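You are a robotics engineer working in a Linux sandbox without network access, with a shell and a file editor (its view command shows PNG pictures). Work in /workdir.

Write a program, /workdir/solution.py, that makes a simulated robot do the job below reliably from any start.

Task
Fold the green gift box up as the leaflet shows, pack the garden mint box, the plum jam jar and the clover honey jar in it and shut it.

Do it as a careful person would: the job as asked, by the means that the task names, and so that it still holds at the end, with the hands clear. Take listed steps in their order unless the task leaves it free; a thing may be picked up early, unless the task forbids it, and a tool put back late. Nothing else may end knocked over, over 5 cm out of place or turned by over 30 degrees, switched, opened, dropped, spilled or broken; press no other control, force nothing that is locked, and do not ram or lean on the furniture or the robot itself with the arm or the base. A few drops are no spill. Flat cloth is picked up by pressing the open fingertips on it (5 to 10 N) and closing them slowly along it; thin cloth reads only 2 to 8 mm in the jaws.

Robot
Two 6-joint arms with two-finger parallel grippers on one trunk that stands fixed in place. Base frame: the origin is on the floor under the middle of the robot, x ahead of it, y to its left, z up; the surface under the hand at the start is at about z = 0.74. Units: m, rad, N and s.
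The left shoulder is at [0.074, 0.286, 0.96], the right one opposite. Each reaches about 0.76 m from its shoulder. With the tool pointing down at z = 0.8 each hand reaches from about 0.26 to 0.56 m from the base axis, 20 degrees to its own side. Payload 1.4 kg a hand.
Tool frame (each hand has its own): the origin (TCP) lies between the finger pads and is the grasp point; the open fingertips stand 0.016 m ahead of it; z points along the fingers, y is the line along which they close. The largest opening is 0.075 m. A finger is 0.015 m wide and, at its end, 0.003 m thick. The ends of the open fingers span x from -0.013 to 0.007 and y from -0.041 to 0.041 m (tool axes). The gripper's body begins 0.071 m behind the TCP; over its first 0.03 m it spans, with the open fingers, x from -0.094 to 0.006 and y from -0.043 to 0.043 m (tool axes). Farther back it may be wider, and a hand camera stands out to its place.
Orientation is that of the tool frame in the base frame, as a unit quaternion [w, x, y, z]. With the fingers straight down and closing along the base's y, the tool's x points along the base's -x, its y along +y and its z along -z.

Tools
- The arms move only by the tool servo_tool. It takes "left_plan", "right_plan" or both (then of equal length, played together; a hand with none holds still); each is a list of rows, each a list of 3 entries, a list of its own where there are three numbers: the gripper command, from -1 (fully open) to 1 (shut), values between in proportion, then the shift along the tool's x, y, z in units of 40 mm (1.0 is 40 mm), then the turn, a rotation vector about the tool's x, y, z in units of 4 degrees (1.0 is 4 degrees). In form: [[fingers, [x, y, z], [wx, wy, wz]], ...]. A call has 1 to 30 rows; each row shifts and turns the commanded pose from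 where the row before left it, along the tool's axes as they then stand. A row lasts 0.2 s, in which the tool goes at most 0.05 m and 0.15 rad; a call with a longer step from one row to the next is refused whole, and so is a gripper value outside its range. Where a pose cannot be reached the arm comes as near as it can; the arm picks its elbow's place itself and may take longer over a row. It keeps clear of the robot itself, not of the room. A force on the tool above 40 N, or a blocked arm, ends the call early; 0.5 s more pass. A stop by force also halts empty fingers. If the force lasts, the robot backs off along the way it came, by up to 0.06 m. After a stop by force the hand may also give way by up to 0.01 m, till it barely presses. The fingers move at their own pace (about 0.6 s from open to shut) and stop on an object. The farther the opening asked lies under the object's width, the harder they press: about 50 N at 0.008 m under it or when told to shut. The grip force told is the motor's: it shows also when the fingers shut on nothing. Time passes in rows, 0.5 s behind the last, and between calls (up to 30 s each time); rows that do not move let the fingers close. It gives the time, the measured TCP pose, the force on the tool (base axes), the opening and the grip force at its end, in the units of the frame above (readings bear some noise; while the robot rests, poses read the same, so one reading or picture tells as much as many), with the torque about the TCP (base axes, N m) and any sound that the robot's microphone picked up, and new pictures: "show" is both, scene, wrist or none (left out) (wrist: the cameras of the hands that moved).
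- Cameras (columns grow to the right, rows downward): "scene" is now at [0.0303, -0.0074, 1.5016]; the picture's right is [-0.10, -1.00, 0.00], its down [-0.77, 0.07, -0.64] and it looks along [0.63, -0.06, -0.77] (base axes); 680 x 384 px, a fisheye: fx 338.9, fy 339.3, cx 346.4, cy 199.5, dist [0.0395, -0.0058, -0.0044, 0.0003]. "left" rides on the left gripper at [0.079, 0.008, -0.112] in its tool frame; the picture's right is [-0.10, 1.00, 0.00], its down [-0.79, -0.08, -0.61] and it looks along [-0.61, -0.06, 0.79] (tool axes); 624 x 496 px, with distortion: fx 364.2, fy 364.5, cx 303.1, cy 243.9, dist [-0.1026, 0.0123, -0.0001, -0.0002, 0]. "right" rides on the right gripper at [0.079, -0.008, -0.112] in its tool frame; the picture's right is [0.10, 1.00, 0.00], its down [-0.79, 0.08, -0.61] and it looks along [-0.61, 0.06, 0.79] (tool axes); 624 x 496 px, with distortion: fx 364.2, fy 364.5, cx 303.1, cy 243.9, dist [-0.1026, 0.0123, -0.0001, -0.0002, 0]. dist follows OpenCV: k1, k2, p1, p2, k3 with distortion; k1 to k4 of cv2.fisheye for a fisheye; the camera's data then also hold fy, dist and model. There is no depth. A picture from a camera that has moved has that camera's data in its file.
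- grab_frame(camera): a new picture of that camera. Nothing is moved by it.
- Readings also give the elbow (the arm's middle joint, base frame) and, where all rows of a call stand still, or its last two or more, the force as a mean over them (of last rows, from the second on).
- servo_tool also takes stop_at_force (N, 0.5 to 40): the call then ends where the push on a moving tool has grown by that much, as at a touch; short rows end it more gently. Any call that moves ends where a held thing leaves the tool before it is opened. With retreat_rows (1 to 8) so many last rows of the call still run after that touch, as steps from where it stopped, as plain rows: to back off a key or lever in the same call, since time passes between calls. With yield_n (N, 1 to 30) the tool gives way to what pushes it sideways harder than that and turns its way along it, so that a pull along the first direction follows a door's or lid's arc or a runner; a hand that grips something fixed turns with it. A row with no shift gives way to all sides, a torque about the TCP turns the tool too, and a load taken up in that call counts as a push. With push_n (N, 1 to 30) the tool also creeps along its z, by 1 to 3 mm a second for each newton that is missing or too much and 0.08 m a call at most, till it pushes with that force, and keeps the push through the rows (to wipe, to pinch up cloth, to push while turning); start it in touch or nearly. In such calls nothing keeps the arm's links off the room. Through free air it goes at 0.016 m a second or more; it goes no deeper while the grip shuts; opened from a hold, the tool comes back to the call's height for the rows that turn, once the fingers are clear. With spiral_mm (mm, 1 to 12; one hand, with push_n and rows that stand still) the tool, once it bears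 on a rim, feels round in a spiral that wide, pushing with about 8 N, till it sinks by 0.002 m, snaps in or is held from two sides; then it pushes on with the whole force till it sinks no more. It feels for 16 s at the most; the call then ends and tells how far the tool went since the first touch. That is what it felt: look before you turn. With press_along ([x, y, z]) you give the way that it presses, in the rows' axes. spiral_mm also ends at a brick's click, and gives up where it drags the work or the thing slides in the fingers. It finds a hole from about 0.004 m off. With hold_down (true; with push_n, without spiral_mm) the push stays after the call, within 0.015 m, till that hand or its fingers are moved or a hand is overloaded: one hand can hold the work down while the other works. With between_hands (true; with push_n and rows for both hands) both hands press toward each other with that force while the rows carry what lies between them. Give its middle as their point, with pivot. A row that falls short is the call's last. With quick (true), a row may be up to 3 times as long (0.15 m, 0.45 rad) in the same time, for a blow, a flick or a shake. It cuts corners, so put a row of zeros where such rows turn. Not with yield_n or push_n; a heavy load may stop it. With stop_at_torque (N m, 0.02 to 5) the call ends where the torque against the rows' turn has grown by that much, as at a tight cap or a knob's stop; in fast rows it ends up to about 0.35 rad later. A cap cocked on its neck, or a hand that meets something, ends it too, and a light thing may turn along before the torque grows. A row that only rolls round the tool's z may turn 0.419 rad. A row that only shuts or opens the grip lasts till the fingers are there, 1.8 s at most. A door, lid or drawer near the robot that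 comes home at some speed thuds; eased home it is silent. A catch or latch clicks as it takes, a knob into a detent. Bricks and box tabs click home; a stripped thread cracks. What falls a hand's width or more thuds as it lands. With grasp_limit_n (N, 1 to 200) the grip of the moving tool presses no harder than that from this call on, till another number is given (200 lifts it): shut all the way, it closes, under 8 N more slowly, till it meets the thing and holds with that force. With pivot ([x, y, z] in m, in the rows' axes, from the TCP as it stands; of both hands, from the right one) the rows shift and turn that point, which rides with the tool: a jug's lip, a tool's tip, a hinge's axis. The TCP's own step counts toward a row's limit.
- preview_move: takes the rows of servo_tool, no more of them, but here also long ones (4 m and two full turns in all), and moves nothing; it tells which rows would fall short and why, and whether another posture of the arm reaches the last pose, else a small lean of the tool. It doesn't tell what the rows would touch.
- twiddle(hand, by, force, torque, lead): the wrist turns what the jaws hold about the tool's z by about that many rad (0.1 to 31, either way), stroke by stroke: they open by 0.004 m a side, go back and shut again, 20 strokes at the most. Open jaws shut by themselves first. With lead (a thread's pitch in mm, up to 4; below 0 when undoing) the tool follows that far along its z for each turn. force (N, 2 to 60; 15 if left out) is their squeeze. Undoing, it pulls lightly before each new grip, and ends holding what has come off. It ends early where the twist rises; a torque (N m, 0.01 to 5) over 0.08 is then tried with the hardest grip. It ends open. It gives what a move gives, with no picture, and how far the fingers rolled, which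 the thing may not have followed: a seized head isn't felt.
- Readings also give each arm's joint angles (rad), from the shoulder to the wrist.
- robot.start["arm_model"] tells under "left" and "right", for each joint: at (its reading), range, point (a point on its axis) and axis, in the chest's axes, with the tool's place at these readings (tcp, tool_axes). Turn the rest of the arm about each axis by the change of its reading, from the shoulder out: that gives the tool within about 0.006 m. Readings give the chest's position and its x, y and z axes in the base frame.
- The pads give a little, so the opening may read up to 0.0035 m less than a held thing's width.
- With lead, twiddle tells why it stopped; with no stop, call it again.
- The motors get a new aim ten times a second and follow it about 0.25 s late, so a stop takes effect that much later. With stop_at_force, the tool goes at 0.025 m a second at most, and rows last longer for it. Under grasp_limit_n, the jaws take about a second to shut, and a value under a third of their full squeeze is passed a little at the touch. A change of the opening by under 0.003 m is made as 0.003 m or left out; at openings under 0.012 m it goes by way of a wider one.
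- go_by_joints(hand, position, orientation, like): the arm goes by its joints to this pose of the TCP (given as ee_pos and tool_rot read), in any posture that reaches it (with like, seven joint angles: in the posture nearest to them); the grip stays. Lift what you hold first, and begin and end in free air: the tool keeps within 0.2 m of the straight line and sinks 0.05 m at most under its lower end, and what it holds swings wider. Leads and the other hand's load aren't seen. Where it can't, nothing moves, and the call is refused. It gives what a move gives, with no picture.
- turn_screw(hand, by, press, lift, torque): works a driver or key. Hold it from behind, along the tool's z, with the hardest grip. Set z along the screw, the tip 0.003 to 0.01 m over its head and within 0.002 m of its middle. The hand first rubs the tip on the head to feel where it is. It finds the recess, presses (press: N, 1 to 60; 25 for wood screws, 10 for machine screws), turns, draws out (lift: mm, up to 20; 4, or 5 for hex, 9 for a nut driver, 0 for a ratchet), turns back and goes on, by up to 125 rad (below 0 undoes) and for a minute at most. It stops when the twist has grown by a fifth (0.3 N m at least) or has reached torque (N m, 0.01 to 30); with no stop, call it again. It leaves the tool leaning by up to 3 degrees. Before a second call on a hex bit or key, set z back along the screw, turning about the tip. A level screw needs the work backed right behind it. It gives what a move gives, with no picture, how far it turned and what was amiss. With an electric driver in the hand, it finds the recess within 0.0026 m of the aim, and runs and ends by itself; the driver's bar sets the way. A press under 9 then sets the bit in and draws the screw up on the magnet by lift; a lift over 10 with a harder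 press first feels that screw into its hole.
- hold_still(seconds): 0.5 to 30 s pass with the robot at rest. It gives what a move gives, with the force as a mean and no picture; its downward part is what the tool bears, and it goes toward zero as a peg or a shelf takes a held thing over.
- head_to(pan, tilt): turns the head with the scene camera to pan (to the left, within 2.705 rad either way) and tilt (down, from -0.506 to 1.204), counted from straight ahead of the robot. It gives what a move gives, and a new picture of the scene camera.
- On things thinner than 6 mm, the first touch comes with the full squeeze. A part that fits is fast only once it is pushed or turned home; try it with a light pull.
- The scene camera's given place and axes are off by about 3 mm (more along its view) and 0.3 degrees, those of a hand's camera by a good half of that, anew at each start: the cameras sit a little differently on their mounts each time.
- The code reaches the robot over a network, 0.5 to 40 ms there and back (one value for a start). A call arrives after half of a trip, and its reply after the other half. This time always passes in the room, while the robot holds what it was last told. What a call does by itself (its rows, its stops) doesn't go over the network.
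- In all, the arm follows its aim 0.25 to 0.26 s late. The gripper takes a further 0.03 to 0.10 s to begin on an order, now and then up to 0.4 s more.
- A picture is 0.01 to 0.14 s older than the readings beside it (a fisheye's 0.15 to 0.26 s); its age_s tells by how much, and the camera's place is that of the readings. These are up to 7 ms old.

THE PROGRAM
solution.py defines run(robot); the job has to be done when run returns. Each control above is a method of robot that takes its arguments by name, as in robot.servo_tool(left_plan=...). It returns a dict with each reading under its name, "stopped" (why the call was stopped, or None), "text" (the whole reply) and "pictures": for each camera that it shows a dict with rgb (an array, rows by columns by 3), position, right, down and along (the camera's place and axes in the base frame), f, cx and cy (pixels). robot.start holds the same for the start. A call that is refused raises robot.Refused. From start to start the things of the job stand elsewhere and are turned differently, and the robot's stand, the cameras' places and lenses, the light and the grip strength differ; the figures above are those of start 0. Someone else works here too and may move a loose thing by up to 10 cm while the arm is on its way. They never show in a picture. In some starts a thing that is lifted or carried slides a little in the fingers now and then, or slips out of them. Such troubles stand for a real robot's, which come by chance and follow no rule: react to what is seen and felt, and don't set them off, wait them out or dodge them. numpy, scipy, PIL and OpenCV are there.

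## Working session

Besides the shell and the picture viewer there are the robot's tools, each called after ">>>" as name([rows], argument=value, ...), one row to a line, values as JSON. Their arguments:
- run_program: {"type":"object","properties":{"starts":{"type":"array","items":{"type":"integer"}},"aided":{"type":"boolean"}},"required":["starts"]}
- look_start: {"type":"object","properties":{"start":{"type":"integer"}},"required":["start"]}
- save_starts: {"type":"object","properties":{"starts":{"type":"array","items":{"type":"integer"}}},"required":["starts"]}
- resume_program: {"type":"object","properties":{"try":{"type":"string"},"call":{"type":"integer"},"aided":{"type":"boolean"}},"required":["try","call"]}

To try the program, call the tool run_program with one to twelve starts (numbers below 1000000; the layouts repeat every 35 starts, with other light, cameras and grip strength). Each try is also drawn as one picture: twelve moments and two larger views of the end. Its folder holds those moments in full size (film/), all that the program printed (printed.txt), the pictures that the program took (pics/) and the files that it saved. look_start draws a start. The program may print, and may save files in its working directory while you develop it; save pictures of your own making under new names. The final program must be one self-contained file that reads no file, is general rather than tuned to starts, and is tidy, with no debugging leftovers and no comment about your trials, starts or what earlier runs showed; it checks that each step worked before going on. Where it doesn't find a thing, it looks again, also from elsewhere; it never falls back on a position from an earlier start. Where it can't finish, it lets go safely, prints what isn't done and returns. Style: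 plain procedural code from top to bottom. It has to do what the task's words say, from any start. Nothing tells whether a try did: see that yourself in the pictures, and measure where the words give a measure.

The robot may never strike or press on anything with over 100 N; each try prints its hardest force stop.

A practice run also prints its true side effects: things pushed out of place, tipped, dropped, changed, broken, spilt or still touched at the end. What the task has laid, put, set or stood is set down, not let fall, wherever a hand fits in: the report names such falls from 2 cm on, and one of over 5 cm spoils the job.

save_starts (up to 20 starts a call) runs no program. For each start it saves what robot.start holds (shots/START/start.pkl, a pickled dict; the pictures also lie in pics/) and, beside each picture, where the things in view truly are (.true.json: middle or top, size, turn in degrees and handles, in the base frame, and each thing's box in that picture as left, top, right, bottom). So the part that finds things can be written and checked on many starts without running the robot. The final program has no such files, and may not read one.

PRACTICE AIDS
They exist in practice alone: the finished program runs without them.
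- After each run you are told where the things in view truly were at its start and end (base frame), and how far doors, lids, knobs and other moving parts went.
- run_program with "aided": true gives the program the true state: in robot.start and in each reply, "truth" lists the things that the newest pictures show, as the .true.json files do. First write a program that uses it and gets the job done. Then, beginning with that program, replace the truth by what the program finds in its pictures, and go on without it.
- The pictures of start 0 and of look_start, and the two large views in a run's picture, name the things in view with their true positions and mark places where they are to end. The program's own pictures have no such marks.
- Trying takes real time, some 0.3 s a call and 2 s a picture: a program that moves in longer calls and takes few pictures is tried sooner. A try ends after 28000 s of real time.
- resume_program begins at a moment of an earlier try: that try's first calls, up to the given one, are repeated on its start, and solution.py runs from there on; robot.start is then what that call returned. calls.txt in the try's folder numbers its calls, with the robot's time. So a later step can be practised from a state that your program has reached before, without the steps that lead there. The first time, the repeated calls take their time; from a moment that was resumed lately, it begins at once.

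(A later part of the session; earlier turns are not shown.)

```bash
cd /workdir/dev && ls -la && cat arm.py
```

```text
total 226948
drwxr-xr-x 3 agent agent      4096 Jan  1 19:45 .
drwxr-xr-x 8 agent agent      4096 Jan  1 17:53 ..
-rw-r--r-- 1 agent agent      9466 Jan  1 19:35 arm.py
-rw-r--r-- 1 agent agent      4040 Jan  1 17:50 ba.py
-rw-r--r-- 1 agent agent      4818 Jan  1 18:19 base.py
-rw-r--r-- 1 agent agent      4578 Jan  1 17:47 blank0.py
-rw-r--r-- 1 agent agent      1359 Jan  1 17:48 blank1.py
-rw-r--r-- 1 agent agent 113598490 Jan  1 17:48 cal.pkl
-rw-r--r-- 1 agent agent 115102539 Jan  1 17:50 cal2.pkl
-rw-r--r-- 1 agent agent       963 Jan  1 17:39 cam.py
-rw-r--r-- 1 agent agent      1723 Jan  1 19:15 chk.py
-rw-r--r-- 1 agent agent      3168 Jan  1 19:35 dbg.py
-rw-r--r-- 1 agent agent      1382 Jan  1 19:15 e12.py
-rw-r--r-- 1 agent agent      1175 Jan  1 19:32 e13.py
-rw-r--r-- 1 agent agent      1326 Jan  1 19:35 e14.py
-rw-r--r-- 1 agent agent      1283 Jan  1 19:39 e15.py
-rw-r--r-- 1 agent agent       825 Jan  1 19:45 e16.py
-rw-r--r-- 1 agent agent      4747 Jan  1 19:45 fold.py
-rw-r--r-- 1 agent agent      1873 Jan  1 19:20 g1.py
-rw-r--r-- 1 agent agent       916 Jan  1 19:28 g2.py
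-rw-r--r-- 1 agent agent      3710 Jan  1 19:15 geo.py
-rw-r--r-- 1 agent agent      1285 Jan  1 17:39 kin.py
-rw-r--r-- 1 agent agent      1875 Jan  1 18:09 lay.py
-rw-r--r-- 1 agent agent       317 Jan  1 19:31 lg.py
-rw-r--r-- 1 agent agent     57034 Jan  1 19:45 log.pkl
-rw-r--r-- 1 agent agent      7432 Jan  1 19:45 marks.pkl
-rwxr-xr-x 1 agent agent       722 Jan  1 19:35 mk
-rw-r--r-- 1 agent agent      7229 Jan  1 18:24 motion.py
drwxr-xr-x 2 agent agent      4096 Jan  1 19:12 old
-rw-r--r-- 1 agent agent   1372778 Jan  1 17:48 ortho.png
-rw-r--r-- 1 agent agent      2639 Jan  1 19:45 out.txt
-rwxr-xr-x 1 agent agent       187 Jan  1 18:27 pr
-rw-r--r-- 1 agent agent     39968 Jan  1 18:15 pvx.pkl
-rw-r--r-- 1 agent agent      1213 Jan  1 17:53 sh.py
-rw-r--r-- 1 agent agent    311183 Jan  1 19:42 t.jpg
-rw-r--r-- 1 agent agent    133835 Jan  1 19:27 t.png
-rw-r--r-- 1 agent agent   1600289 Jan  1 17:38 t2.png
-rw-r--r-- 1 agent agent      2018 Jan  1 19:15 vis.py
import numpy as np
import cv2
from scipy.spatial.transform import Rotation

# ---------------------------------------------------------------- geometry

def turn(axis, degrees):
    return Rotation.from_rotvec(np.radians(degrees) * np.array(axis, float)).as_matrix()
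def from_vector(v):
    return cv2.Rodrigues(np.asarray(v, float))[0]
def to_vector(R):
    return Rotation.from_matrix(R).as_rotvec()
def rx(a):
    return np.array([[1, 0, 0], [0, np.cos(a), -np.sin(a)], [0, np.sin(a), np.cos(a)]])
def ry(a):
    return np.array([[np.cos(a), 0, np.sin(a)], [0, 1, 0], [-np.sin(a), 0, np.cos(a)]])
def rz(a):
    return np.array([[np.cos(a), -np.sin(a), 0], [np.sin(a), np.cos(a), 0], [0, 0, 1]])
def cos(degrees):
    return np.cos(np.radians(degrees))
def sin(degrees):
    return np.sin(np.radians(degrees))
def vec(*v):
    return np.array(v, float)

# ---------------------------------------------------------------- arms
SIDE = {'left': 1, 'right': -1}
Q_LOW = vec(-2.58, -1.535, 0.035, -1.535, -1.535, -2.059)
Q_HIGH = vec(2.58, 2.059, 3.054, 1.535, 1.535, 2.059)
STIFFNESS = vec(80, 80, 80, 20, 10, 10)
FLANGE = vec(0.044, 0, 0.1663)
TIP = vec(0, 0, 0.016)
S = {}

def shoulder(h):
    return vec(0.06, 0.3 * SIDE[h], 0.96)
def frames(h, q):
    R = rz(q[0])
    points, axes = [shoulder(h)], [R[:, 2]]
    p = points[0] + R @ [0.02, 0, 0]
    for j, link in ((1, [0, 0, 0.264]), (2, [-0.06, 0, 0.245]), (3, [0, 0, 0.074])):
        points.append(p); axes.append(R[:, 1])
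        R = R @ ry(q[j]); p = p + R @ link
    points += [p, p]
    axes.append(R[:, 0]); R = R @ rx(q[4]); axes.append(R[:, 2])
    return np.array(points), np.array(axes), R @ rz(q[5])
def fk(h, q):
    points, _, R = frames(h, q)
    return points[5] + R @ FLANGE, R
def ik(h, p, R):
    w = p - R @ FLANGE - shoulder(h)
    q1 = np.arctan2(w[1], w[0])
    M = rz(-q1) @ R
    phi = np.arctan2(M[0, 2], M[2, 2]) % (2 * np.pi)
    r, z = np.hypot(w[0], w[1]) - 0.02 - 0.074 * np.sin(phi), w[2] - 0.074 * np.cos(phi)
    a, b = 0.264, np.hypot(0.06, 0.245)
    c = (r * r + z * z - a * a - b * b) / (2 * a * b)
    e = np.arccos(np.clip(c, -1, 1))
    q2 = np.arctan2(r, z) - np.arctan2(b * np.sin(e), a + b * np.cos(e))
    q3 = e + np.arctan2(0.06, 0.245)
    q = vec(q1, q2, q3, phi - q2 - q3, np.arcsin(np.clip(-M[1, 2], -1, 1)), np.arctan2(M[1, 0], M[1, 1]))
    return q, min(np.min(q - Q_LOW), np.min(Q_HIGH - q), (1 - c) * 3)
def gravity(h, q):
    P, A, R = frames(h, q)
    centres = np.array([(P[1] + P[2]) / 2, (P[2] + P[3]) / 2, (P[3] + P[5]) / 2, P[5], P[5] + R @ [0.005, 0, 0.09]])
    weights = vec(1.47, 0.98, 0.47, 0.4, 0.55) * 9.81
    torque = np.zeros(6)
    for j in range(1, 6):
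        d = weights[j - 1:] @ (centres[j - 1:] - P[j])
        torque[j] = d[0] * A[j, 1] - d[1] * A[j, 0]
    return torque
def joint_error(h, q, cal):
    g = gravity(h, q)
    return cal['offset'] + cal['sag'] * g + cal['play'] * np.tanh(g / 0.1)
def true_pose(h, q, cal=None):
    cal = cal or S[h]['cal']
    p, R = fk(h, q + joint_error(h, q, cal))
    Q = from_vector(cal['mount'][3:])
    return Q @ (p - shoulder(h)) + shoulder(h) + cal['mount'][:3], Q @ R
def reading_for(h, p, R):
    cal = S[h]['cal']
    Q = from_vector(cal['mount'][3:])
    q, margin = ik(h, Q.T @ (p - shoulder(h) - cal['mount'][:3]) + shoulder(h), Q.T @ R)
    q = q - joint_error(h, q, cal)
    return q, min(margin + 0.03, np.min(q - Q_LOW), np.min(Q_HIGH - q))
def friction(h, q):
    g = gravity(h, q)[1]
    return vec(0.55, 0.6 + 0.18 * abs(g), 1.39, 0.43, 0.19, 0.16) / STIFFNESS, vec(0, -0.04 * g, -0.19, 0, 0, 0) / STIFFNESS
def read(reply):
    for h in SIDE:
        a, s = reply[h + '_joint angles'], -SIDE[h]
        S[h]['q'] = vec(s * a[0], a[1], a[3], a[4], s * (a[5] - np.pi / 2), s * a[6])
        S[h]['force'] = vec(*reply.get(h + '_mean force', reply[h + '_wrist_force']))
        S[h]['width'] = reply[h + '_width'] * 1000
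        S[h]['grip'] = reply[h + '_gripper_force']
    S['reply'] = reply
    return reply

# ---------------------------------------------------------------- poses in the box's frame (mm)
def world(p):
    return S['box'][0] + S['box'][1] @ np.asarray(p, float) / 1000
def local(p):
    return (np.asarray(p) - S['box'][0]) @ S['box'][1] * 1000
def hand(camera, toward=0, lean=0):
    """fingers down, the camera toward one azimuth, then leaned over toward another"""
    return turn([-sin(toward), cos(toward), 0], lean) @ rz(np.radians(camera)) @ np.diag([1.0, -1, -1])
def pose(p, R, width=None, force=(0, 0, 0)):
    Q = S['box'][1]
    return world(p), Q @ R, width, Q @ vec(*force)
def tip(h):
    p, R = true_pose(h, S[h]['q'])
    return p + R @ TIP, R
def target(h, p, R):
    q, margin = reading_for(h, p - R @ TIP, R)
    if margin < 0:
        print('UNREACHABLE', h, local(p).round(), q.round(2))
    return q

def send(plans, **options):
    n = max(len(plan) for plan in plans.values())
    for i in range(0, n, 30):
        rows = {}
        for h, plan in plans.items():
            p, R = fk(h, S[h]['command'])
            rows[h + '_plan'] = []
            for q, width in (plan + [plan[-1]] * n)[i:min(n, i + 30)]:
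                p2, R2 = fk(h, q)
                rows[h + '_plan'].append([float(np.clip(1 - width / 37.5, -1, 1)), (R.T @ (p2 - p) / 0.04).tolist(), (to_vector(R.T @ R2) / np.radians(4)).tolist()])
                p, R = p2, R2
                S[h]['command'], S[h]['opening'] = q, width
        reply = read(S['robot'].servo_tool(**rows, **options))
        if reply['stopped'] or 'out of reach' in reply['text']:
            raise RuntimeError(str(reply['stopped']) + ' '.join(l for l in reply['text'].split('\n') if 'reach' in l))
def steps(h, q0, q1, width):
    """rows that take the command from q0 to q1, none longer than a row may be"""
    n = 1
    while True:
        qs = [q0 + (q1 - q0) * i / n for i in range(n + 1)]
        ps = [fk(h, q) for q in qs]
        over = max(max(np.linalg.norm(a[0] - b[0]) / 0.047, np.linalg.norm(to_vector(a[1].T @ b[1])) / 0.143) for a, b in zip(ps, ps[1:]))
        if over <= 1:
            return [(q, width) for q in qs[1:]]
        n = int(np.ceil(n * over))
def command_for(h, point, force):
    """the joint command that holds the present target against friction and gives this push"""
    arm = S[h]
    P, A, _ = frames(h, arm['target'])
    dead, bias = friction(h, arm['target'])
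    lead = arm['way'] * dead + bias + arm['trim'] + np.cross(A, point - P) @ force / STIFFNESS
    return np.clip(arm['target'] + lead, Q_LOW, Q_HIGH)
def plan(h, keys, speed):
    arm = S[h]
    p0, R0, w0, F0 = arm['aim']
    command, at, rows = arm['command'], arm['q'].copy(), []
    for p, R, w, F in keys:
        w = w0 if w is None else w
        v = to_vector(R0.T @ R)
        n = int(np.ceil(max(1, np.linalg.norm(p - p0) * 5000 / speed, np.linalg.norm(v) / min(0.11, speed / 800), np.linalg.norm(F - F0) / 5)))
        for t in np.arange(1, n + 1) / n:
            point, force = p0 + (p - p0) * t, F0 + (F - F0) * t
            q = target(h, point, R0 @ from_vector(v * t))
            if force.any():
                arm['way'], at = np.tanh((q - arm['target']) / 0.004), q
                arm['trim'] = arm['trim'] * 0.8
            else:
                moves = np.abs(q - at) > 0.002
                way = np.where(moves, np.sign(q - at), arm['way'])
                arm['trim'] = np.where(way == arm['way'], arm['trim'] * 0.9, 0)
                arm['way'], at = way, np.where(moves, q, at)
            arm['target'] = q
            new = command_for(h, point, force)
            rows += steps(h, command, new, w if w == 0 else w0 + (w - w0) * t)
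            command = new
        p0, R0, w0, F0 = p, R, w, F
    arm['aim'] = p0, R0, w0, F0
    return rows
def move(h, keys, speed=120, rest=1, **options):
    rows = plan(h, keys, speed)
    send({h: rows + rows[-1:] * rest}, **options)
def move_both(left, right, speed=120, rest=1, **options):
    plans = {'left': plan('left', left, speed), 'right': plan('right', right, speed)}
    n = max(len(rows) for rows in plans.values()) + rest
    send({h: rows + rows[-1:] * (n - len(rows)) for h, rows in plans.items()}, **options)
def travel(h, key):
    arm = S[h]
    p, R, w, F = key
    w = arm['opening'] if w is None else w
    q = target(h, p, R)
    arm.update(aim=(p, R, w, F), target=q, way=np.sign(q - arm['q']), trim=np.zeros(6))
    rows = steps(h, arm['command'], command_for(h, p, F), w)
    send({h: rows + rows[-1:]})
def settle(h, within=1.5, tries=3):
    arm = S[h]
    for _ in range(tries):
        if np.linalg.norm(tip(h)[0] - arm['aim'][0]) * 1000 < within:
            return
        error = arm['target'] - arm['q']
        way = np.where(np.abs(error) > 0.0015, np.sign(error), arm['way'])
        arm['trim'] = np.clip(np.where(way * arm['way'] > 0, arm['trim'] + error, 0), -0.06, 0.06)
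        arm['way'] = way
        rows = steps(h, arm['command'], command_for(h, arm['aim'][0], arm['aim'][3]), arm['opening'])
        send({h: rows + rows[-1:]})
def wait(seconds):
    read(S['robot'].hold_still(seconds=seconds))
def begin(robot):
    S.update(robot=robot, left={}, right={})
    read(robot.start)
    for h in SIDE:
        S[h].update(command=S[h]['q'], target=S[h]['q'], opening=75, way=np.zeros(6), trim=np.zeros(6),
                    cal=dict(offset=np.zeros(6), sag=np.zeros(6), play=np.zeros(6), mount=np.zeros(6)))
        S[h]['aim'] = (*tip(h), 75, np.zeros(3))
```

```bash
cd /workdir/dev && cat vis.py && cat fold.py && cat dbg.py && cat mk && cat e16.py && cat chk.py
```

```text
# ---------------------------------------------------------------- the box (mm: x right, y toward the lid)
CARD = 3.0
def mirrored(half):
    return half + [(-x, y) for x, y in half[::-1]]
# name: parent, a point of the crease, azimuth in which the panel lies from it, outline in the flat blank
PANELS = {'base': (None, (0, 0), 0, mirrored([(98.3, -59), (98.3, 59)])),
          'front': ('base', (0, -59), -90, mirrored([(10, -121.6), (94.9, -121.6), (94.9, -59)])),
          'back': ('base', (0, 59), 90, mirrored([(94.9, 59), (94.9, 122)])),
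          'lid': ('back', (0, 122), 90, mirrored([(87.1, 122), (87.1, 236.4)])),
          'tuck': ('lid', (0, 236.4), 90, mirrored([(82.5, 236.4), (81.6, 277), (75.3, 287), (64, 292.7)]))}
for side, s in SIDE.items():
    EAR = [(94.9, 63), (146, 64), (149.4, 68), (149.4, 103.7), (125, 117.3), (94.9, 120.7)]
    for name, parent, crease, outline in (
            ('front ear', 'front', 94.9, [(x, -y) for x, y in EAR]),
            ('back ear', 'back', 94.9, EAR),
            ('outer', 'base', 98.3, [(98.3, -61.5), (161.3, -61.5), (161.3, 61.5), (98.3, 61.5)]),
            ('top', side + ' outer', 161.3, [(161.3, -56.4), (168.2, -56.4), (168.2, 56.4), (161.3, 56.4)]),
            ('inner', side + ' top', 168.2, [(168.2, -56.4), (228.5, -53), (228.5, 53), (168.2, 56.4)]),
            ('wing', 'lid', 87.1, [(87.1, 123.4), (105.7, 131), (118.3, 141.5), (131.7, 158.5), (140.5, 174), (140.4, 210.5), (87.1, 230)])):
        PANELS[side + ' ' + name] = (parent, (-s * crease, 0), 90 + 90 * s, [(-s * x, y) for x, y in outline])

def folded(angles):
    """for each panel the turn and shift that take it from the flat blank to its place"""
    placed = {'base': (np.eye(3), np.zeros(3))}
    for name, (parent, crease, out, _) in PANELS.items():
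        if parent:
            R, t = placed[parent]
            F, c = turn([sin(out), -cos(out), 0], angles.get(name, 0)), vec(*crease, CARD / 2)
            placed[name] = R @ F, t + R @ (c - F @ c)
    return placed

# ---------------------------------------------------------------- folding
def pinch(h, crease, out, length, R, tilt, inside=7):
    o = vec(cos(out), sin(out), 0)
    start = min(75, length + inside + 7)
    def key(d, angle, z=3, gap=start, width=start, press=0):
        T = turn([-o[1], o[0], 0], -angle)
        return pose(vec(*crease, z) - o * d + T @ (o * gap / 2 + [0, 0, 7 * max(0, -R[2, 0])]), T @ R, width, (0, 0, -press))
    travel(h, key(inside, -3, 70))
    move(h, [key(inside, -3, 14)])
    settle(h); where(h,'hover')
    move(h, [key(inside, -3, press=18)], speed=30); where(h,'press')
    d = start / 2 - (local(tip(h)[0]) - vec(*crease, 0)) @ o
    move(h, [key(d, -3, gap=length + d, width=0, press=18)], rest=5, grasp_limit_n=14); where(h,'squeeze')
    gap = S[h]['width'] + 2
    move(h, [key(d, a, gap=gap - 2 * sin(a), width=0, press=18) for a in np.linspace(2, tilt, 10)], speed=60, rest=2, grasp_limit_n=8); where(h,'tilt')
    move(h, [key(d, a, gap=gap, width=0, press=18) for a in np.linspace(tilt, tilt * 0.5, 4)], speed=80, rest=0)
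    move(h, [key(d, tilt * 0.5, gap=75, width=75, press=8)], rest=2, grasp_limit_n=200)
    move(h, [key(d, tilt * 0.4, 25, 75, 75), key(d, 0, 90, 75, 75)])
def hold(h, p, R, press=25):
    travel(h, pose(vec(*p, 90) - R[:, 2] * [40, 40, 0], R, 0))
    move(h, [pose((*p, 16), R)])
    settle(h, 2.5)
    move(h, [pose((*p, 4), R, 0, (0, 0, -press))], speed=30); where(h,'hold')
def let_go(h, height=90):
    p, R, w, F = S[h]['aim']
    move(h, [(p, R, w, F * 0), (p + [0, 0, 0.02], R, w, F * 0), (p + [0, 0, height / 1000] - R[:, 2] * [0.05, 0.05, 0], R, w, F * 0)])
def finger(p, R, width, which, force=(0, 0, 0)):
    """the pose that puts the straight edge of one fingertip (the one on the side 'which') at p"""
    return pose(vec(*p) - R @ [7, np.sign(R[:, 1] @ which) * width / 2, 0], R, width, force)
def behind(wall, x, angle, r):
    """a point on the outer face of the front (-1) or back (+1) wall"""
    return vec(x, wall * (59 + r * cos(angle) + 1.5 * sin(angle)), 1.5 + r * sin(angle) - 1.5 * cos(angle))
def spring(wall, angle, r):
    """the push that the crease of that wall takes"""
    return vec(0, -wall * sin(angle), cos(angle)) * (100 + 1.6 * angle) / r
def under_lid(angle, r, toward, lean, roll=0, width=75, x=-68, push=1):
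    R = hand(toward + 90, toward, lean) @ turn([0, 0, 1], roll)
    return finger(behind(1, x, angle, r), R, width, [0, 0, -1], spring(1, angle, r) * push)
def raise_lid():
    travel('left', under_lid(30, 130, 205, 65, x=-175, push=0))
    move('left', [under_lid(4, 117, 205, 65, x=-160, push=0)])
    settle('left'); where('left','hover')
    move('left', [under_lid(4, 117, 205, 65, x=-110, push=0), under_lid(5, 117, 203, 66, push=0.5)], speed=60, rest=0)
    move('left', [under_lid(*k) for k in ((15, 110, 200, 74), (30, 82, 195, 76, 8), (50, 76, 192, 78, 20), (75, 76, 190, 78, 35), (98, 76, 186, 78, 45))], speed=70); truth()
    wait(2)
    move('left', [under_lid(60, 76, 192, 78, 20, push=0), under_lid(28, 80, 196, 74, 5, push=0), under_lid(28, 80, 203, 70, 5, x=-160, push=0)])
def overfold_back(top):
    move('left', [under_lid(22, 84, 195, 68, width=0, x=-160, push=0)], rest=2)
    move('left', [under_lid(22, 84, 190, 68, width=0, push=0)] + [under_lid(*k, width=0) for k in
         ((50, 76, 180, 70), (80, 74, 175, 65), (110, 74, 170, 58), (125, 72, 170, 55), (top, 72, 170, 50))], speed=80)
    settle('left', 2, 3); where('left'); truth(('scene','right'))
    wait(10)
    move('left', [under_lid(*k, width=0, push=0) for k in ((115, 74, 170, 56), (90, 74, 175, 62), (65, 74, 180, 68))] + [under_lid(65, 74, 190, 60, width=0, x=-170, push=0)])
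def on_front(angle, r, width, force=(0, 0, 0), shift=(0, 0, 0), tilt=0):
    return finger(behind(-1, -40, angle, r) + shift, turn([1, 0, 0], tilt) @ hand(180, 180, 30), width, [0, -1, 0], force)
def overfold_front(top):
    travel('left', pose((-170, -60, 130), hand(200, 200, 30), 75))
    travel('left', on_front(0, 62.6, 75, shift=(0, -6, 80)))
    move('left', [on_front(0, 62.6, 75, shift=(0, -6, 7))]); where('left','down')
    move('left', [on_front(18, 62.6, 75, (0, 5, 0), (0, 0, -11))], speed=40); where('left','push'); truth(('scene','left'))
    move('left', [on_front(a, 62.6, 75, (0, f, 0.5), (0, 0, -11)) for a, f in ((30, 6), (45, 5.5), (60, 5))], speed=50); where('left','60'); truth(('scene','left'))
    move('left', [on_front(a, 52, w, spring(-1, a, 52)) for a, w in ((80, 60), (100, 45), (120, 40), (135, 40), (top, 40))], speed=70)
    settle('left', 2, 3); where('left'); truth(('scene','right'))
    wait(10)
    move('left', [on_front(a, 50, w) for a, w in ((120, 40), (95, 45), (70, 60))] + [on_front(70, 50, 60, shift=(0, 0, 50))])

# ======== development only
import pickle, sys, traceback, re
np.set_printoptions(suppress=True,linewidth=200)
class Log:
    def __init__(s, robot):
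        s.r = robot; s.start = robot.start; s.Refused = robot.Refused; s.log = []; s.n = 0
        s.keep('start', {}, robot.start)
    def keep(s, name, kw, r):
        d = {k: v for k, v in r.items() if k != 'pictures'}
        d['pictures'] = {c: {k: (v if k != 'rgb' else cv2.imencode('.jpg', v[:, :, ::-1], [1, 97])[1]) for k, v in p.items()} for c, p in (r.get('pictures') or {}).items()}
        s.log.append((s.n, name, kw, d))
    def __getattr__(s, name):
        def f(**kw):
            s.n += 1
            r = getattr(s.r, name)(**kw)
            s.keep(name, kw, r)
            return r
        return f
def where(h,t=''):
    p,R=tip(h); Q=S['box'][1]
    print(t,h[0],local(p).round(1),'aim',local(S[h]['aim'][0]).round(),'F',(S[h]['force']@Q).round(),'w',round(S[h]['width'],1),S[h]['grip'],*[l[:90] for l in S['reply']['text'].split('\n') if 'ound' in l])
SHORT={'front wall':'F','back wall':'B','lid':'lid','tuck flap':'tuck'}
def truth(cams=('scene',),t='',set_box=False):
    th={}
    for c in cams:
        r=S['robot'].grab_frame(camera=c)
        for x in r.get('truth',[]): th[x['name'].replace('green gift box','').strip()]=x
    a={SHORT.get(k,''.join(w[0] for w in k.split())):round(v['now']) for k,v in th.items() if 'now' in v}
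    b=th.get('')
    print('  T',t,'#%d'%S['robot'].n,b and (b['centre'],b['yaw'],b['tilt']),' '.join('%s=%d'%kv for kv in sorted(a.items())))
    if set_box and b: S['box']=(np.array([*b['centre'][:2],0.74]),rz(np.radians(b['yaw'])))
    return a
def cal5(x=0.372,y=0.161,yaw=-84):
    D=np.radians
    def mk(off,comp,gs,base):
        r=D(base[3:]); return dict(offset=D(off),sag=D(comp),play=D(gs),mount=np.r_[np.array(base[:3])/1000+np.cross(r,[0,0,.06]),r])
    S['left']['cal']=mk([0.14,-0.54,0.25,-0.84,1.15,1.69],[0,.07,-.1,.34,-.14,.17],[0,-.01,0,.13,.11,.42],[-4.4,.8,-1.5,.36,-.63,.01])
    S['right']['cal']=mk([.6,.43,-.33,2.91,2.8,.2],[0,.03,.08,.4,.88,.08],[0,0,0,.05,.04,.19],[10.3,1.8,-.58,.52,-.36,.02])
    S['box']=(np.array([x,y,0.74]),rz(np.radians(yaw)))
def jump(h,key):
    p,R,w,F=key; q=target(h,p,R); p2,R2=fk(h,q); k=Rotation.from_matrix(R2).as_quat()
    read(S['robot'].go_by_joints(hand=h,position=p2.tolist(),orientation=[k[3],k[0],k[1],k[2]]))
    w=(75 if S[h]['width']>30 else 0) if w is None else w
    S[h].update(command=q,target=q,aim=(p,R,w,F),opening=w)
def mark(name):
    """keep the state for a resume after this call"""
    S.setdefault('marks',{})[name]=pickle.dumps({k:v for k,v in S.items() if k not in('robot','reply','marks')})
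    print('MARK',name,S['robot'].n)
def run(robot):
    robot=Log(robot)
    begin(robot)
    if 'RESUME' in globals():
        S.update(pickle.loads(RESUME))
    old=sys.stdout; sys.stdout=open('out.txt','w')
    try: main(robot)
    except Exception: traceback.print_exc(file=sys.stdout); traceback.print_exc(file=old)
    finally:
        pickle.dump(robot.log,open('log.pkl','wb')); pickle.dump(S.get('marks',{}),open('marks.pkl','wb')); sys.stdout.close(); sys.stdout=old
#!/usr/bin/env python3
# mk exp.py [RUN MARK]
import sys,os,glob,pickle,re
os.chdir('/workdir/dev')
src=''.join(open(f).read() for f in ['arm.py','vis.py','fold.py','dbg.py',sys.argv[1]] if os.path.exists(f))
if len(sys.argv)>2:
    run=sorted(glob.glob('/workdir/runs/'+sys.argv[2]+'*'))[-1]
    n=int(re.findall(r'MARK %s (\d+)'%sys.argv[3],open(run+'/out.txt').read())[-1])
    n+=int(open(run+'/calls.txt').read().strip().split('\n')[-1].split()[0])-pickle.load(open(run+'/log.pkl','rb'))[-1][0]
    src+='\nRESUME=%r\n'%(pickle.load(open(run+'/marks.pkl','rb'))[sys.argv[3]])
    print('resume',os.path.basename(run),n)
open('/workdir/solution.py','w').write(src); compile(src,'s','exec')
os.system('python3 chk.py')
def main(robot):
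    cal5()
    jump('right',pose((200,-20,120),hand(-90),75)); jump('left',pose((-40,-70,120),hand(-90),75)); wait(.5)
    pinch('right',(168.2,0),0,60.3,hand(-90,-90,10),50,4); truth(t='rel',set_box=True)
    travel('right',pose((280,-60,160),hand(-60,-30,20),0))
    pinch('left',(-35,-59),-90,62.6,hand(180),48,5); truth(t='rel',set_box=True)
    pinch('left',(-168.2,0),180,60.3,hand(-90),50,4); truth(t='rel',set_box=True)
    pinch('left',(-87.1,186),180,53.4,hand(-90,-90,15),46,5); truth(t='rel',set_box=True)
    mark('p')
    hold('right',(75,-25),hand(-120,-30,50))
    raise_lid(); truth(set_box=True)
    overfold_back(150); let_go('right'); truth(set_box=True)
    mark('b')
    hold('right',(58,15),hand(-12,-12,33))
    overfold_front(148); truth(('scene','left'),set_box=True)
    mark('f')
# dry run of an experiment against an ideal robot
import sys,numpy as np
src=open('/workdir/solution.py').read(); G={}; exec(src,G)
import pickle,geo
class Fake:
    Refused=Exception
    def __init__(s,st):
        s.start=dict(pickle.load(open(f'/workdir/shots/{st}/start.pkl','rb'))); s.start['pictures']={}; s.d=dict(s.start); s.t=0; s.near=[]
    def put(s,h,q):
        k=-G['SIDE'][h]; s.d[h+'_joint angles']=[k*q[0],q[1],0,q[2],q[3],k*q[4]+np.pi/2,k*q[5]]
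        p,R=G['fk'](h,q); b=p+R@[-.044,0,-.13]
        if p[0]<0.255 or b[0]<0.24: s.near.append((h[0],round(p[0],2),round(b[0],2),round(b[1],2)))
    def go_by_joints(s,hand,position,orientation):
        o=orientation; q,m=G['ik'](hand,np.array(position),G['Rotation'].from_quat([*o[1:],o[0]]).as_matrix()); s.put(hand,q); s.t+=1.2
        return dict(s.d)
    def servo_tool(s,**k):
        for h in('left','right'):
            if h+'_plan' in k: s.put(h,G['S'][h]['target']); n=len(k[h+'_plan']); s.d[h+'_width']=max(G['S'][h]['opening'],0)/1000 or (0.065 if k.get('grasp_limit_n',200)<50 else 0)
        s.t+=n*.2+.5
        C={}
        for h in('left','right'):
            p,R=G['fk'](h,G['S'][h]['target']); C[h]=np.vstack(list(geo.gripper(G['S'][h]['opening']).values()))[::3]/1000@R.T+p+R@G['TIP']
        d=geo.cKDTree(C['left']).query(C['right'])[0].min()*1000
        if d<25: print('hands close',round(d),'at call',G['S']['robot'].n)
        return dict(s.d)
    def __getattr__(s,n): return lambda **k:dict(s.d)
r=Fake(5); G['run'](r); print('sim time',round(r.t),'near body',[tuple(map(str,x)) for x in r.near[:6]])
L=[l for l in open('out.txt') if 'UNREACH' in l or 'Error' in l or 'File' in l]
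print(''.join(L[::max(1,len(L)//8)]),end='')
```

```bash
cd /workdir/dev && cat geo.py && cat sh.py && cat pr && cat lg.py && cat cam.py && cat lay.py
```

```text
# offline clearance checks and drawings
import numpy as np, cv2
from scipy.spatial import cKDTree
exec(''.join(open('/workdir/dev/'+f).read() for f in ('arm.py','vis.py','fold.py','dbg.py')))
def boxpts(x0,x1,y0,y1,z0,z1,s=8):
    g=np.stack(np.meshgrid(*[np.linspace(a,b,int(abs(b-a)/s)+2) for a,b in((x0,x1),(y0,y1),(z0,z1))]),-1).reshape(-1,3); return g
def gripper(w):
    P={}
    for k,s in(('f+',1),('f-',-1)):
        L=[]
        for z in np.r_[np.arange(16,-20,-2.),np.arange(-20,-61,-4)]:
            xl=np.interp(-z,[-16,0,22,37,50],[-4,-18,-40,-60,-92]); th=3+(16-z)*.34
            for x in np.linspace(xl,7,int((7-xl)/3)+2):
                t=th*np.interp(x,[xl,max(xl+.1,-10)],[0.4,1]) if xl<-12 else th
                L+=[(x,s*(w/2+u),z) for u in(0,t/2,t)]
        P[k]=np.array(L)
    P['plate']=boxpts(-94,7,-43,43,-80,-60)
    a=np.linspace(0,6.28,20); P['wrist']=np.array([(-44+30*np.cos(t),30*np.sin(t),z) for t in a for z in np.arange(-80,-200,-10)])
    P['cam']=np.vstack([boxpts(70,95,-18,18,-135,-100),np.linspace((0,0,-160),(80,0,-125),12)])
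    for k in P: P[k]=P[k]-[0,0,16]
    return P
def place(p,R,w,h=None):
    G={k:v@R.T+np.array(p,float) for k,v in gripper(w).items()}
    if h:
        pw,Rw,_,_=pose(p,R); q,m=reading_for(h,pw-Rw@TIP,Rw); J,A,_=frames(h,q); J=local(J)
        L=[]
        for a,b,r in((J[3],J[4],35),(J[2],J[3],35)):
            d=(b-a)/np.linalg.norm(b-a); u=np.cross(d,[.3,.5,.8]);u/=np.linalg.norm(u); v=np.cross(d,u)
            L+=[a+(b-a)*t+r*(np.cos(f)*u+np.sin(f)*v) for t in np.linspace(0,1,14) for f in np.linspace(0,6,10)]
        G['arm']=np.array(L)
    return G
def margin(h,p,R):
    pw,Rw,_,_=pose(p,R); q,m=reading_for(h,pw-Rw@TIP,Rw); return round(float(m),2),q.round(2)
def panel_dist(P,angles):
    out={}
    for n,(R,t) in folded(angles).items():
        Q=(P-t)@R; poly=np.array(PANELS[n][3],float); a=poly;b=np.roll(poly,-1,0); d=b-a
        s=np.clip(((Q[:,None,:2]-a)*d).sum(2)/(d*d).sum(1),0,1); e=np.linalg.norm(Q[:,None,:2]-a-s[...,None]*d,axis=2).min(1)
        cr=d[:,0]*(Q[:,None,1]-a[:,1])-d[:,1]*(Q[:,None,0]-a[:,0]); ins=(cr>=0).all(1)|(cr<=0).all(1)
        out[n]=np.hypot(np.where(ins,0,e),np.maximum(np.abs(Q[:,2]-1.5)-1.5,0)).min()
    return out
def clear(G,angles,other=None,lim=12):
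    s=[]
    for k,P in G.items():
        if P[:,2].min()<lim and k[0]!='f': s.append('%s/table %.0f'%(k,P[:,2].min()))
        s+=['%s/%s %.0f'%(k,n,d) for n,d in panel_dist(P,angles).items() if d<lim]
        if other:
            for k2,P2 in other.items():
                d=cKDTree(P).query(P2)[0].min()
                if d<30: s.append('%s~%s %.0f'%(k,k2,d))
    return ', '.join(s)
def draw(scenes,views=((-90,0),(180,0),(-90,90)),k=0.9,c=(0,30,70),size=(370,300)):
    rows=[]
    for angles,Gs in scenes:
        ims=[]
        for az,el in views:
            f=vec(cos(az)*cos(el),sin(az)*cos(el),sin(el)); r=vec(-sin(az),cos(az),0); u=np.cross(f,r)
            im=np.full((size[1],size[0],3),255,np.uint8); pr=lambda P:np.int32(np.c_[(P-c)@r*k+size[0]/2,size[1]/2-(P-c)@u*k])
            for G,col in zip(Gs,((200,80,0),(0,0,220))):
                for n,P in G.items():
                    if n not in('cam','arm'): cv2.polylines(im,[cv2.convexHull(pr(P))],1,col)
                    else:
                        for x,y in pr(P): cv2.circle(im,(int(x),int(y)),0,col)
            for n,(R,t) in folded(angles).items():
                cv2.polylines(im,[pr(np.c_[np.array(PANELS[n][3],float),np.full(len(PANELS[n][3]),1.5)]@R.T+t)],1,(0,130,0),1,cv2.LINE_AA)
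            ims.append(im)
        rows.append(np.hstack(ims))
    cv2.imwrite('/workdir/dev/t.png',np.vstack(rows))
S.update(left={},right={}); cal5()
import sys,glob,cv2,numpy as np,os,re
# usage: sh.py run cam cols scale [first last]
run=sorted(glob.glob('/workdir/runs/'+sys.argv[1]+'*'))[-1]
cams=sys.argv[2].split(','); n=int(sys.argv[3]); k=float(sys.argv[4])
fs=sorted([f for f in glob.glob(run+'/pics/*.png') if any(f.endswith(c+'.png') for c in cams)],key=lambda f:int(os.path.basename(f).split('_')[0]))
num=lambda f:int(os.path.basename(f).split('_')[0])
if len(sys.argv)>5:
    if ',' in sys.argv[5]: fs=[f for f in fs if str(num(f)) in sys.argv[5].split(',')]
    else: fs=[f for f in fs if int(sys.argv[5])<=num(f)<=int(sys.argv[6])]
ims=[]
for f in fs:
    im=cv2.imread(f)
    if 'scene' in f:
        x,y,w=[int(v) for v in os.environ.get('CROP','160,90,370').split(',')]
        im=cv2.resize(im[y:y+int(w*496/624),x:x+w],(624,496),interpolation=cv2.INTER_CUBIC)
    else: im=im[::-1,::-1]
    im=cv2.resize((255*(im/255.)**0.75).astype(np.uint8),None,fx=k,fy=k,interpolation=cv2.INTER_AREA if k<1 else cv2.INTER_CUBIC)
    cv2.putText(im,os.path.basename(f)[:-4],(4,16),0,0.55,(0,255,255),1); ims.append(im)
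while len(ims)%n: ims.append(ims[0]*0)
cv2.imwrite('/workdir/dev/t.jpg',np.vstack([np.hstack(ims[i:i+n]) for i in range(0,len(ims),n)]))
#!/bin/sh
for d in $(ls -d /workdir/runs/$1*); do echo "== $d"; grep -v '^\.\.\.\.' $d/out.txt | sed -E 's/ [A-Za-z]+=-?0\b//g; s/  */ /g; s/\[ /[/g; s/ \]/]/g' | cut -c1-${W:-220}; done
import pickle,glob,cv2,numpy as np
def load(run):
    return pickle.load(open(sorted(glob.glob('/workdir/runs/'+run+'*'))[-1]+'/log.pkl','rb'))
def rgb(p):
    p=dict(p); p['rgb']=cv2.imdecode(p['rgb'],1)[:,:,::-1].copy()
    for k in('position','right','down','along','dist'): p[k]=np.array(p[k],float)
    return p
import numpy as np, cv2
def project(c, P):
    P=np.asarray(P,float)
    Rm=np.array([c['right'],c['down'],c['along']],float)
    q=(P-np.asarray(c['position']))@Rm.T
    d=np.asarray(c['dist'])
    if c['model']=='fisheye':
        r=np.hypot(q[...,0],q[...,1])+1e-12
        t=np.arctan2(r,q[...,2]); t2=t*t
        s=t*(1+t2*(d[0]+t2*(d[1]+t2*(d[2]+t2*d[3]))))/r
        x,y=q[...,0]*s,q[...,1]*s
    else:
        z=np.maximum(q[...,2],1e-3)
        a,b=q[...,0]/z,q[...,1]/z
        r2=a*a+b*b
        k=1+r2*(d[0]+r2*(d[1]+r2*d[4]))
        x=a*k+2*d[2]*a*b+d[3]*(r2+2*a*a); y=b*k+d[2]*(r2+2*b*b)+2*d[3]*a*b
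    return np.stack([c['f']*x+c['cx'],c['fy']*y+c['cy']],-1)
def topview(c,z=0.74,x0=0.0,x1=1.1,y0=-0.7,y1=0.9,res=0.002):
    xs=np.arange(x1,x0,-res); ys=np.arange(y1,y0,-res)
    X,Y=np.meshgrid(xs,ys,indexing='ij')
    uv=project(c,np.stack([X,Y,X*0+z],-1)).astype(np.float32)
    return cv2.remap(c['rgb'],uv[...,0],uv[...,1],cv2.INTER_LINEAR)
import json,glob,numpy as np,cv2
OUT=[(0,-121.6),(95,-121),(125,-117),(149.4,-104),(149.4,-64),(160,-61.5),(228.5,-53),(228.5,53),(160,61.5),(149.4,64),(149.4,104),(125,117),(95,121),(118,141),(140.5,174),(140.5,210),(87,230),(82,277),(64,292.7)]
OUT=np.array(OUT+[(-x,y) for x,y in OUT[::-1]])/1000
def load(s):
    th={}
    for f in glob.glob(f'/workdir/shots/{s}/**/*.true.json',recursive=True):
        d=json.load(open(f)); d=d if isinstance(d,list) else d.get('things',d)
        for x in d: th[x['name']]=x
    return th
def R2(a): a=np.radians(a); return np.array([[np.cos(a),-np.sin(a)],[np.sin(a),np.cos(a)]])
if __name__=='__main__':
    ims=[]
    for s in range(35):
        th=load(s); im=np.full((200,270,3),255,np.uint8)
        P=lambda p:np.round(np.c_[150-np.atleast_2d(p)[:,1]*210,200-np.atleast_2d(p)[:,0]*210]).astype(np.int32)
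        b=th.get('green gift box')
        if s==0: print(th.keys()); print({k:v for k,v in th.items() if 'tray' in k or 'leaf' in k or k=='green gift box'})
        if b: cv2.fillPoly(im,[P(OUT@R2(b['yaw']).T+b['centre'][:2])],(120,200,120)); cv2.polylines(im,[P(np.array([[-.098,-.059],[.098,-.059],[.098,.059],[-.098,.059]])@R2(b['yaw']).T+b['centre'][:2])],1,(0,90,0))
        for k,v in th.items():
            if 'tray' in k or 'leaf' in k:
                c=v.get('centre') or v.get('top'); z=np.array(v['size'][:2])/2
                cv2.polylines(im,[P((np.array([[-1,-1],[1,-1],[1,1],[-1,1]])*z)@R2(v['yaw']).T+c[:2])],1,(0,0,200))
        for y in(.3,-.3): cv2.circle(im,tuple(int(v) for v in P([.06,y])[0]),5,(0,0,0),-1)
        cv2.circle(im,tuple(int(v) for v in P([.06,-.3])[0]),int(.6*210),(200,200,200))
        cv2.putText(im,str(s),(4,16),0,0.55,(0,0,0),1); cv2.rectangle(im,(0,0),(269,199),(150,150,150)); ims.append(im)
    cv2.imwrite('t.png',np.vstack([np.hstack(ims[i:i+7]) for i in range(0,35,7)]))
```

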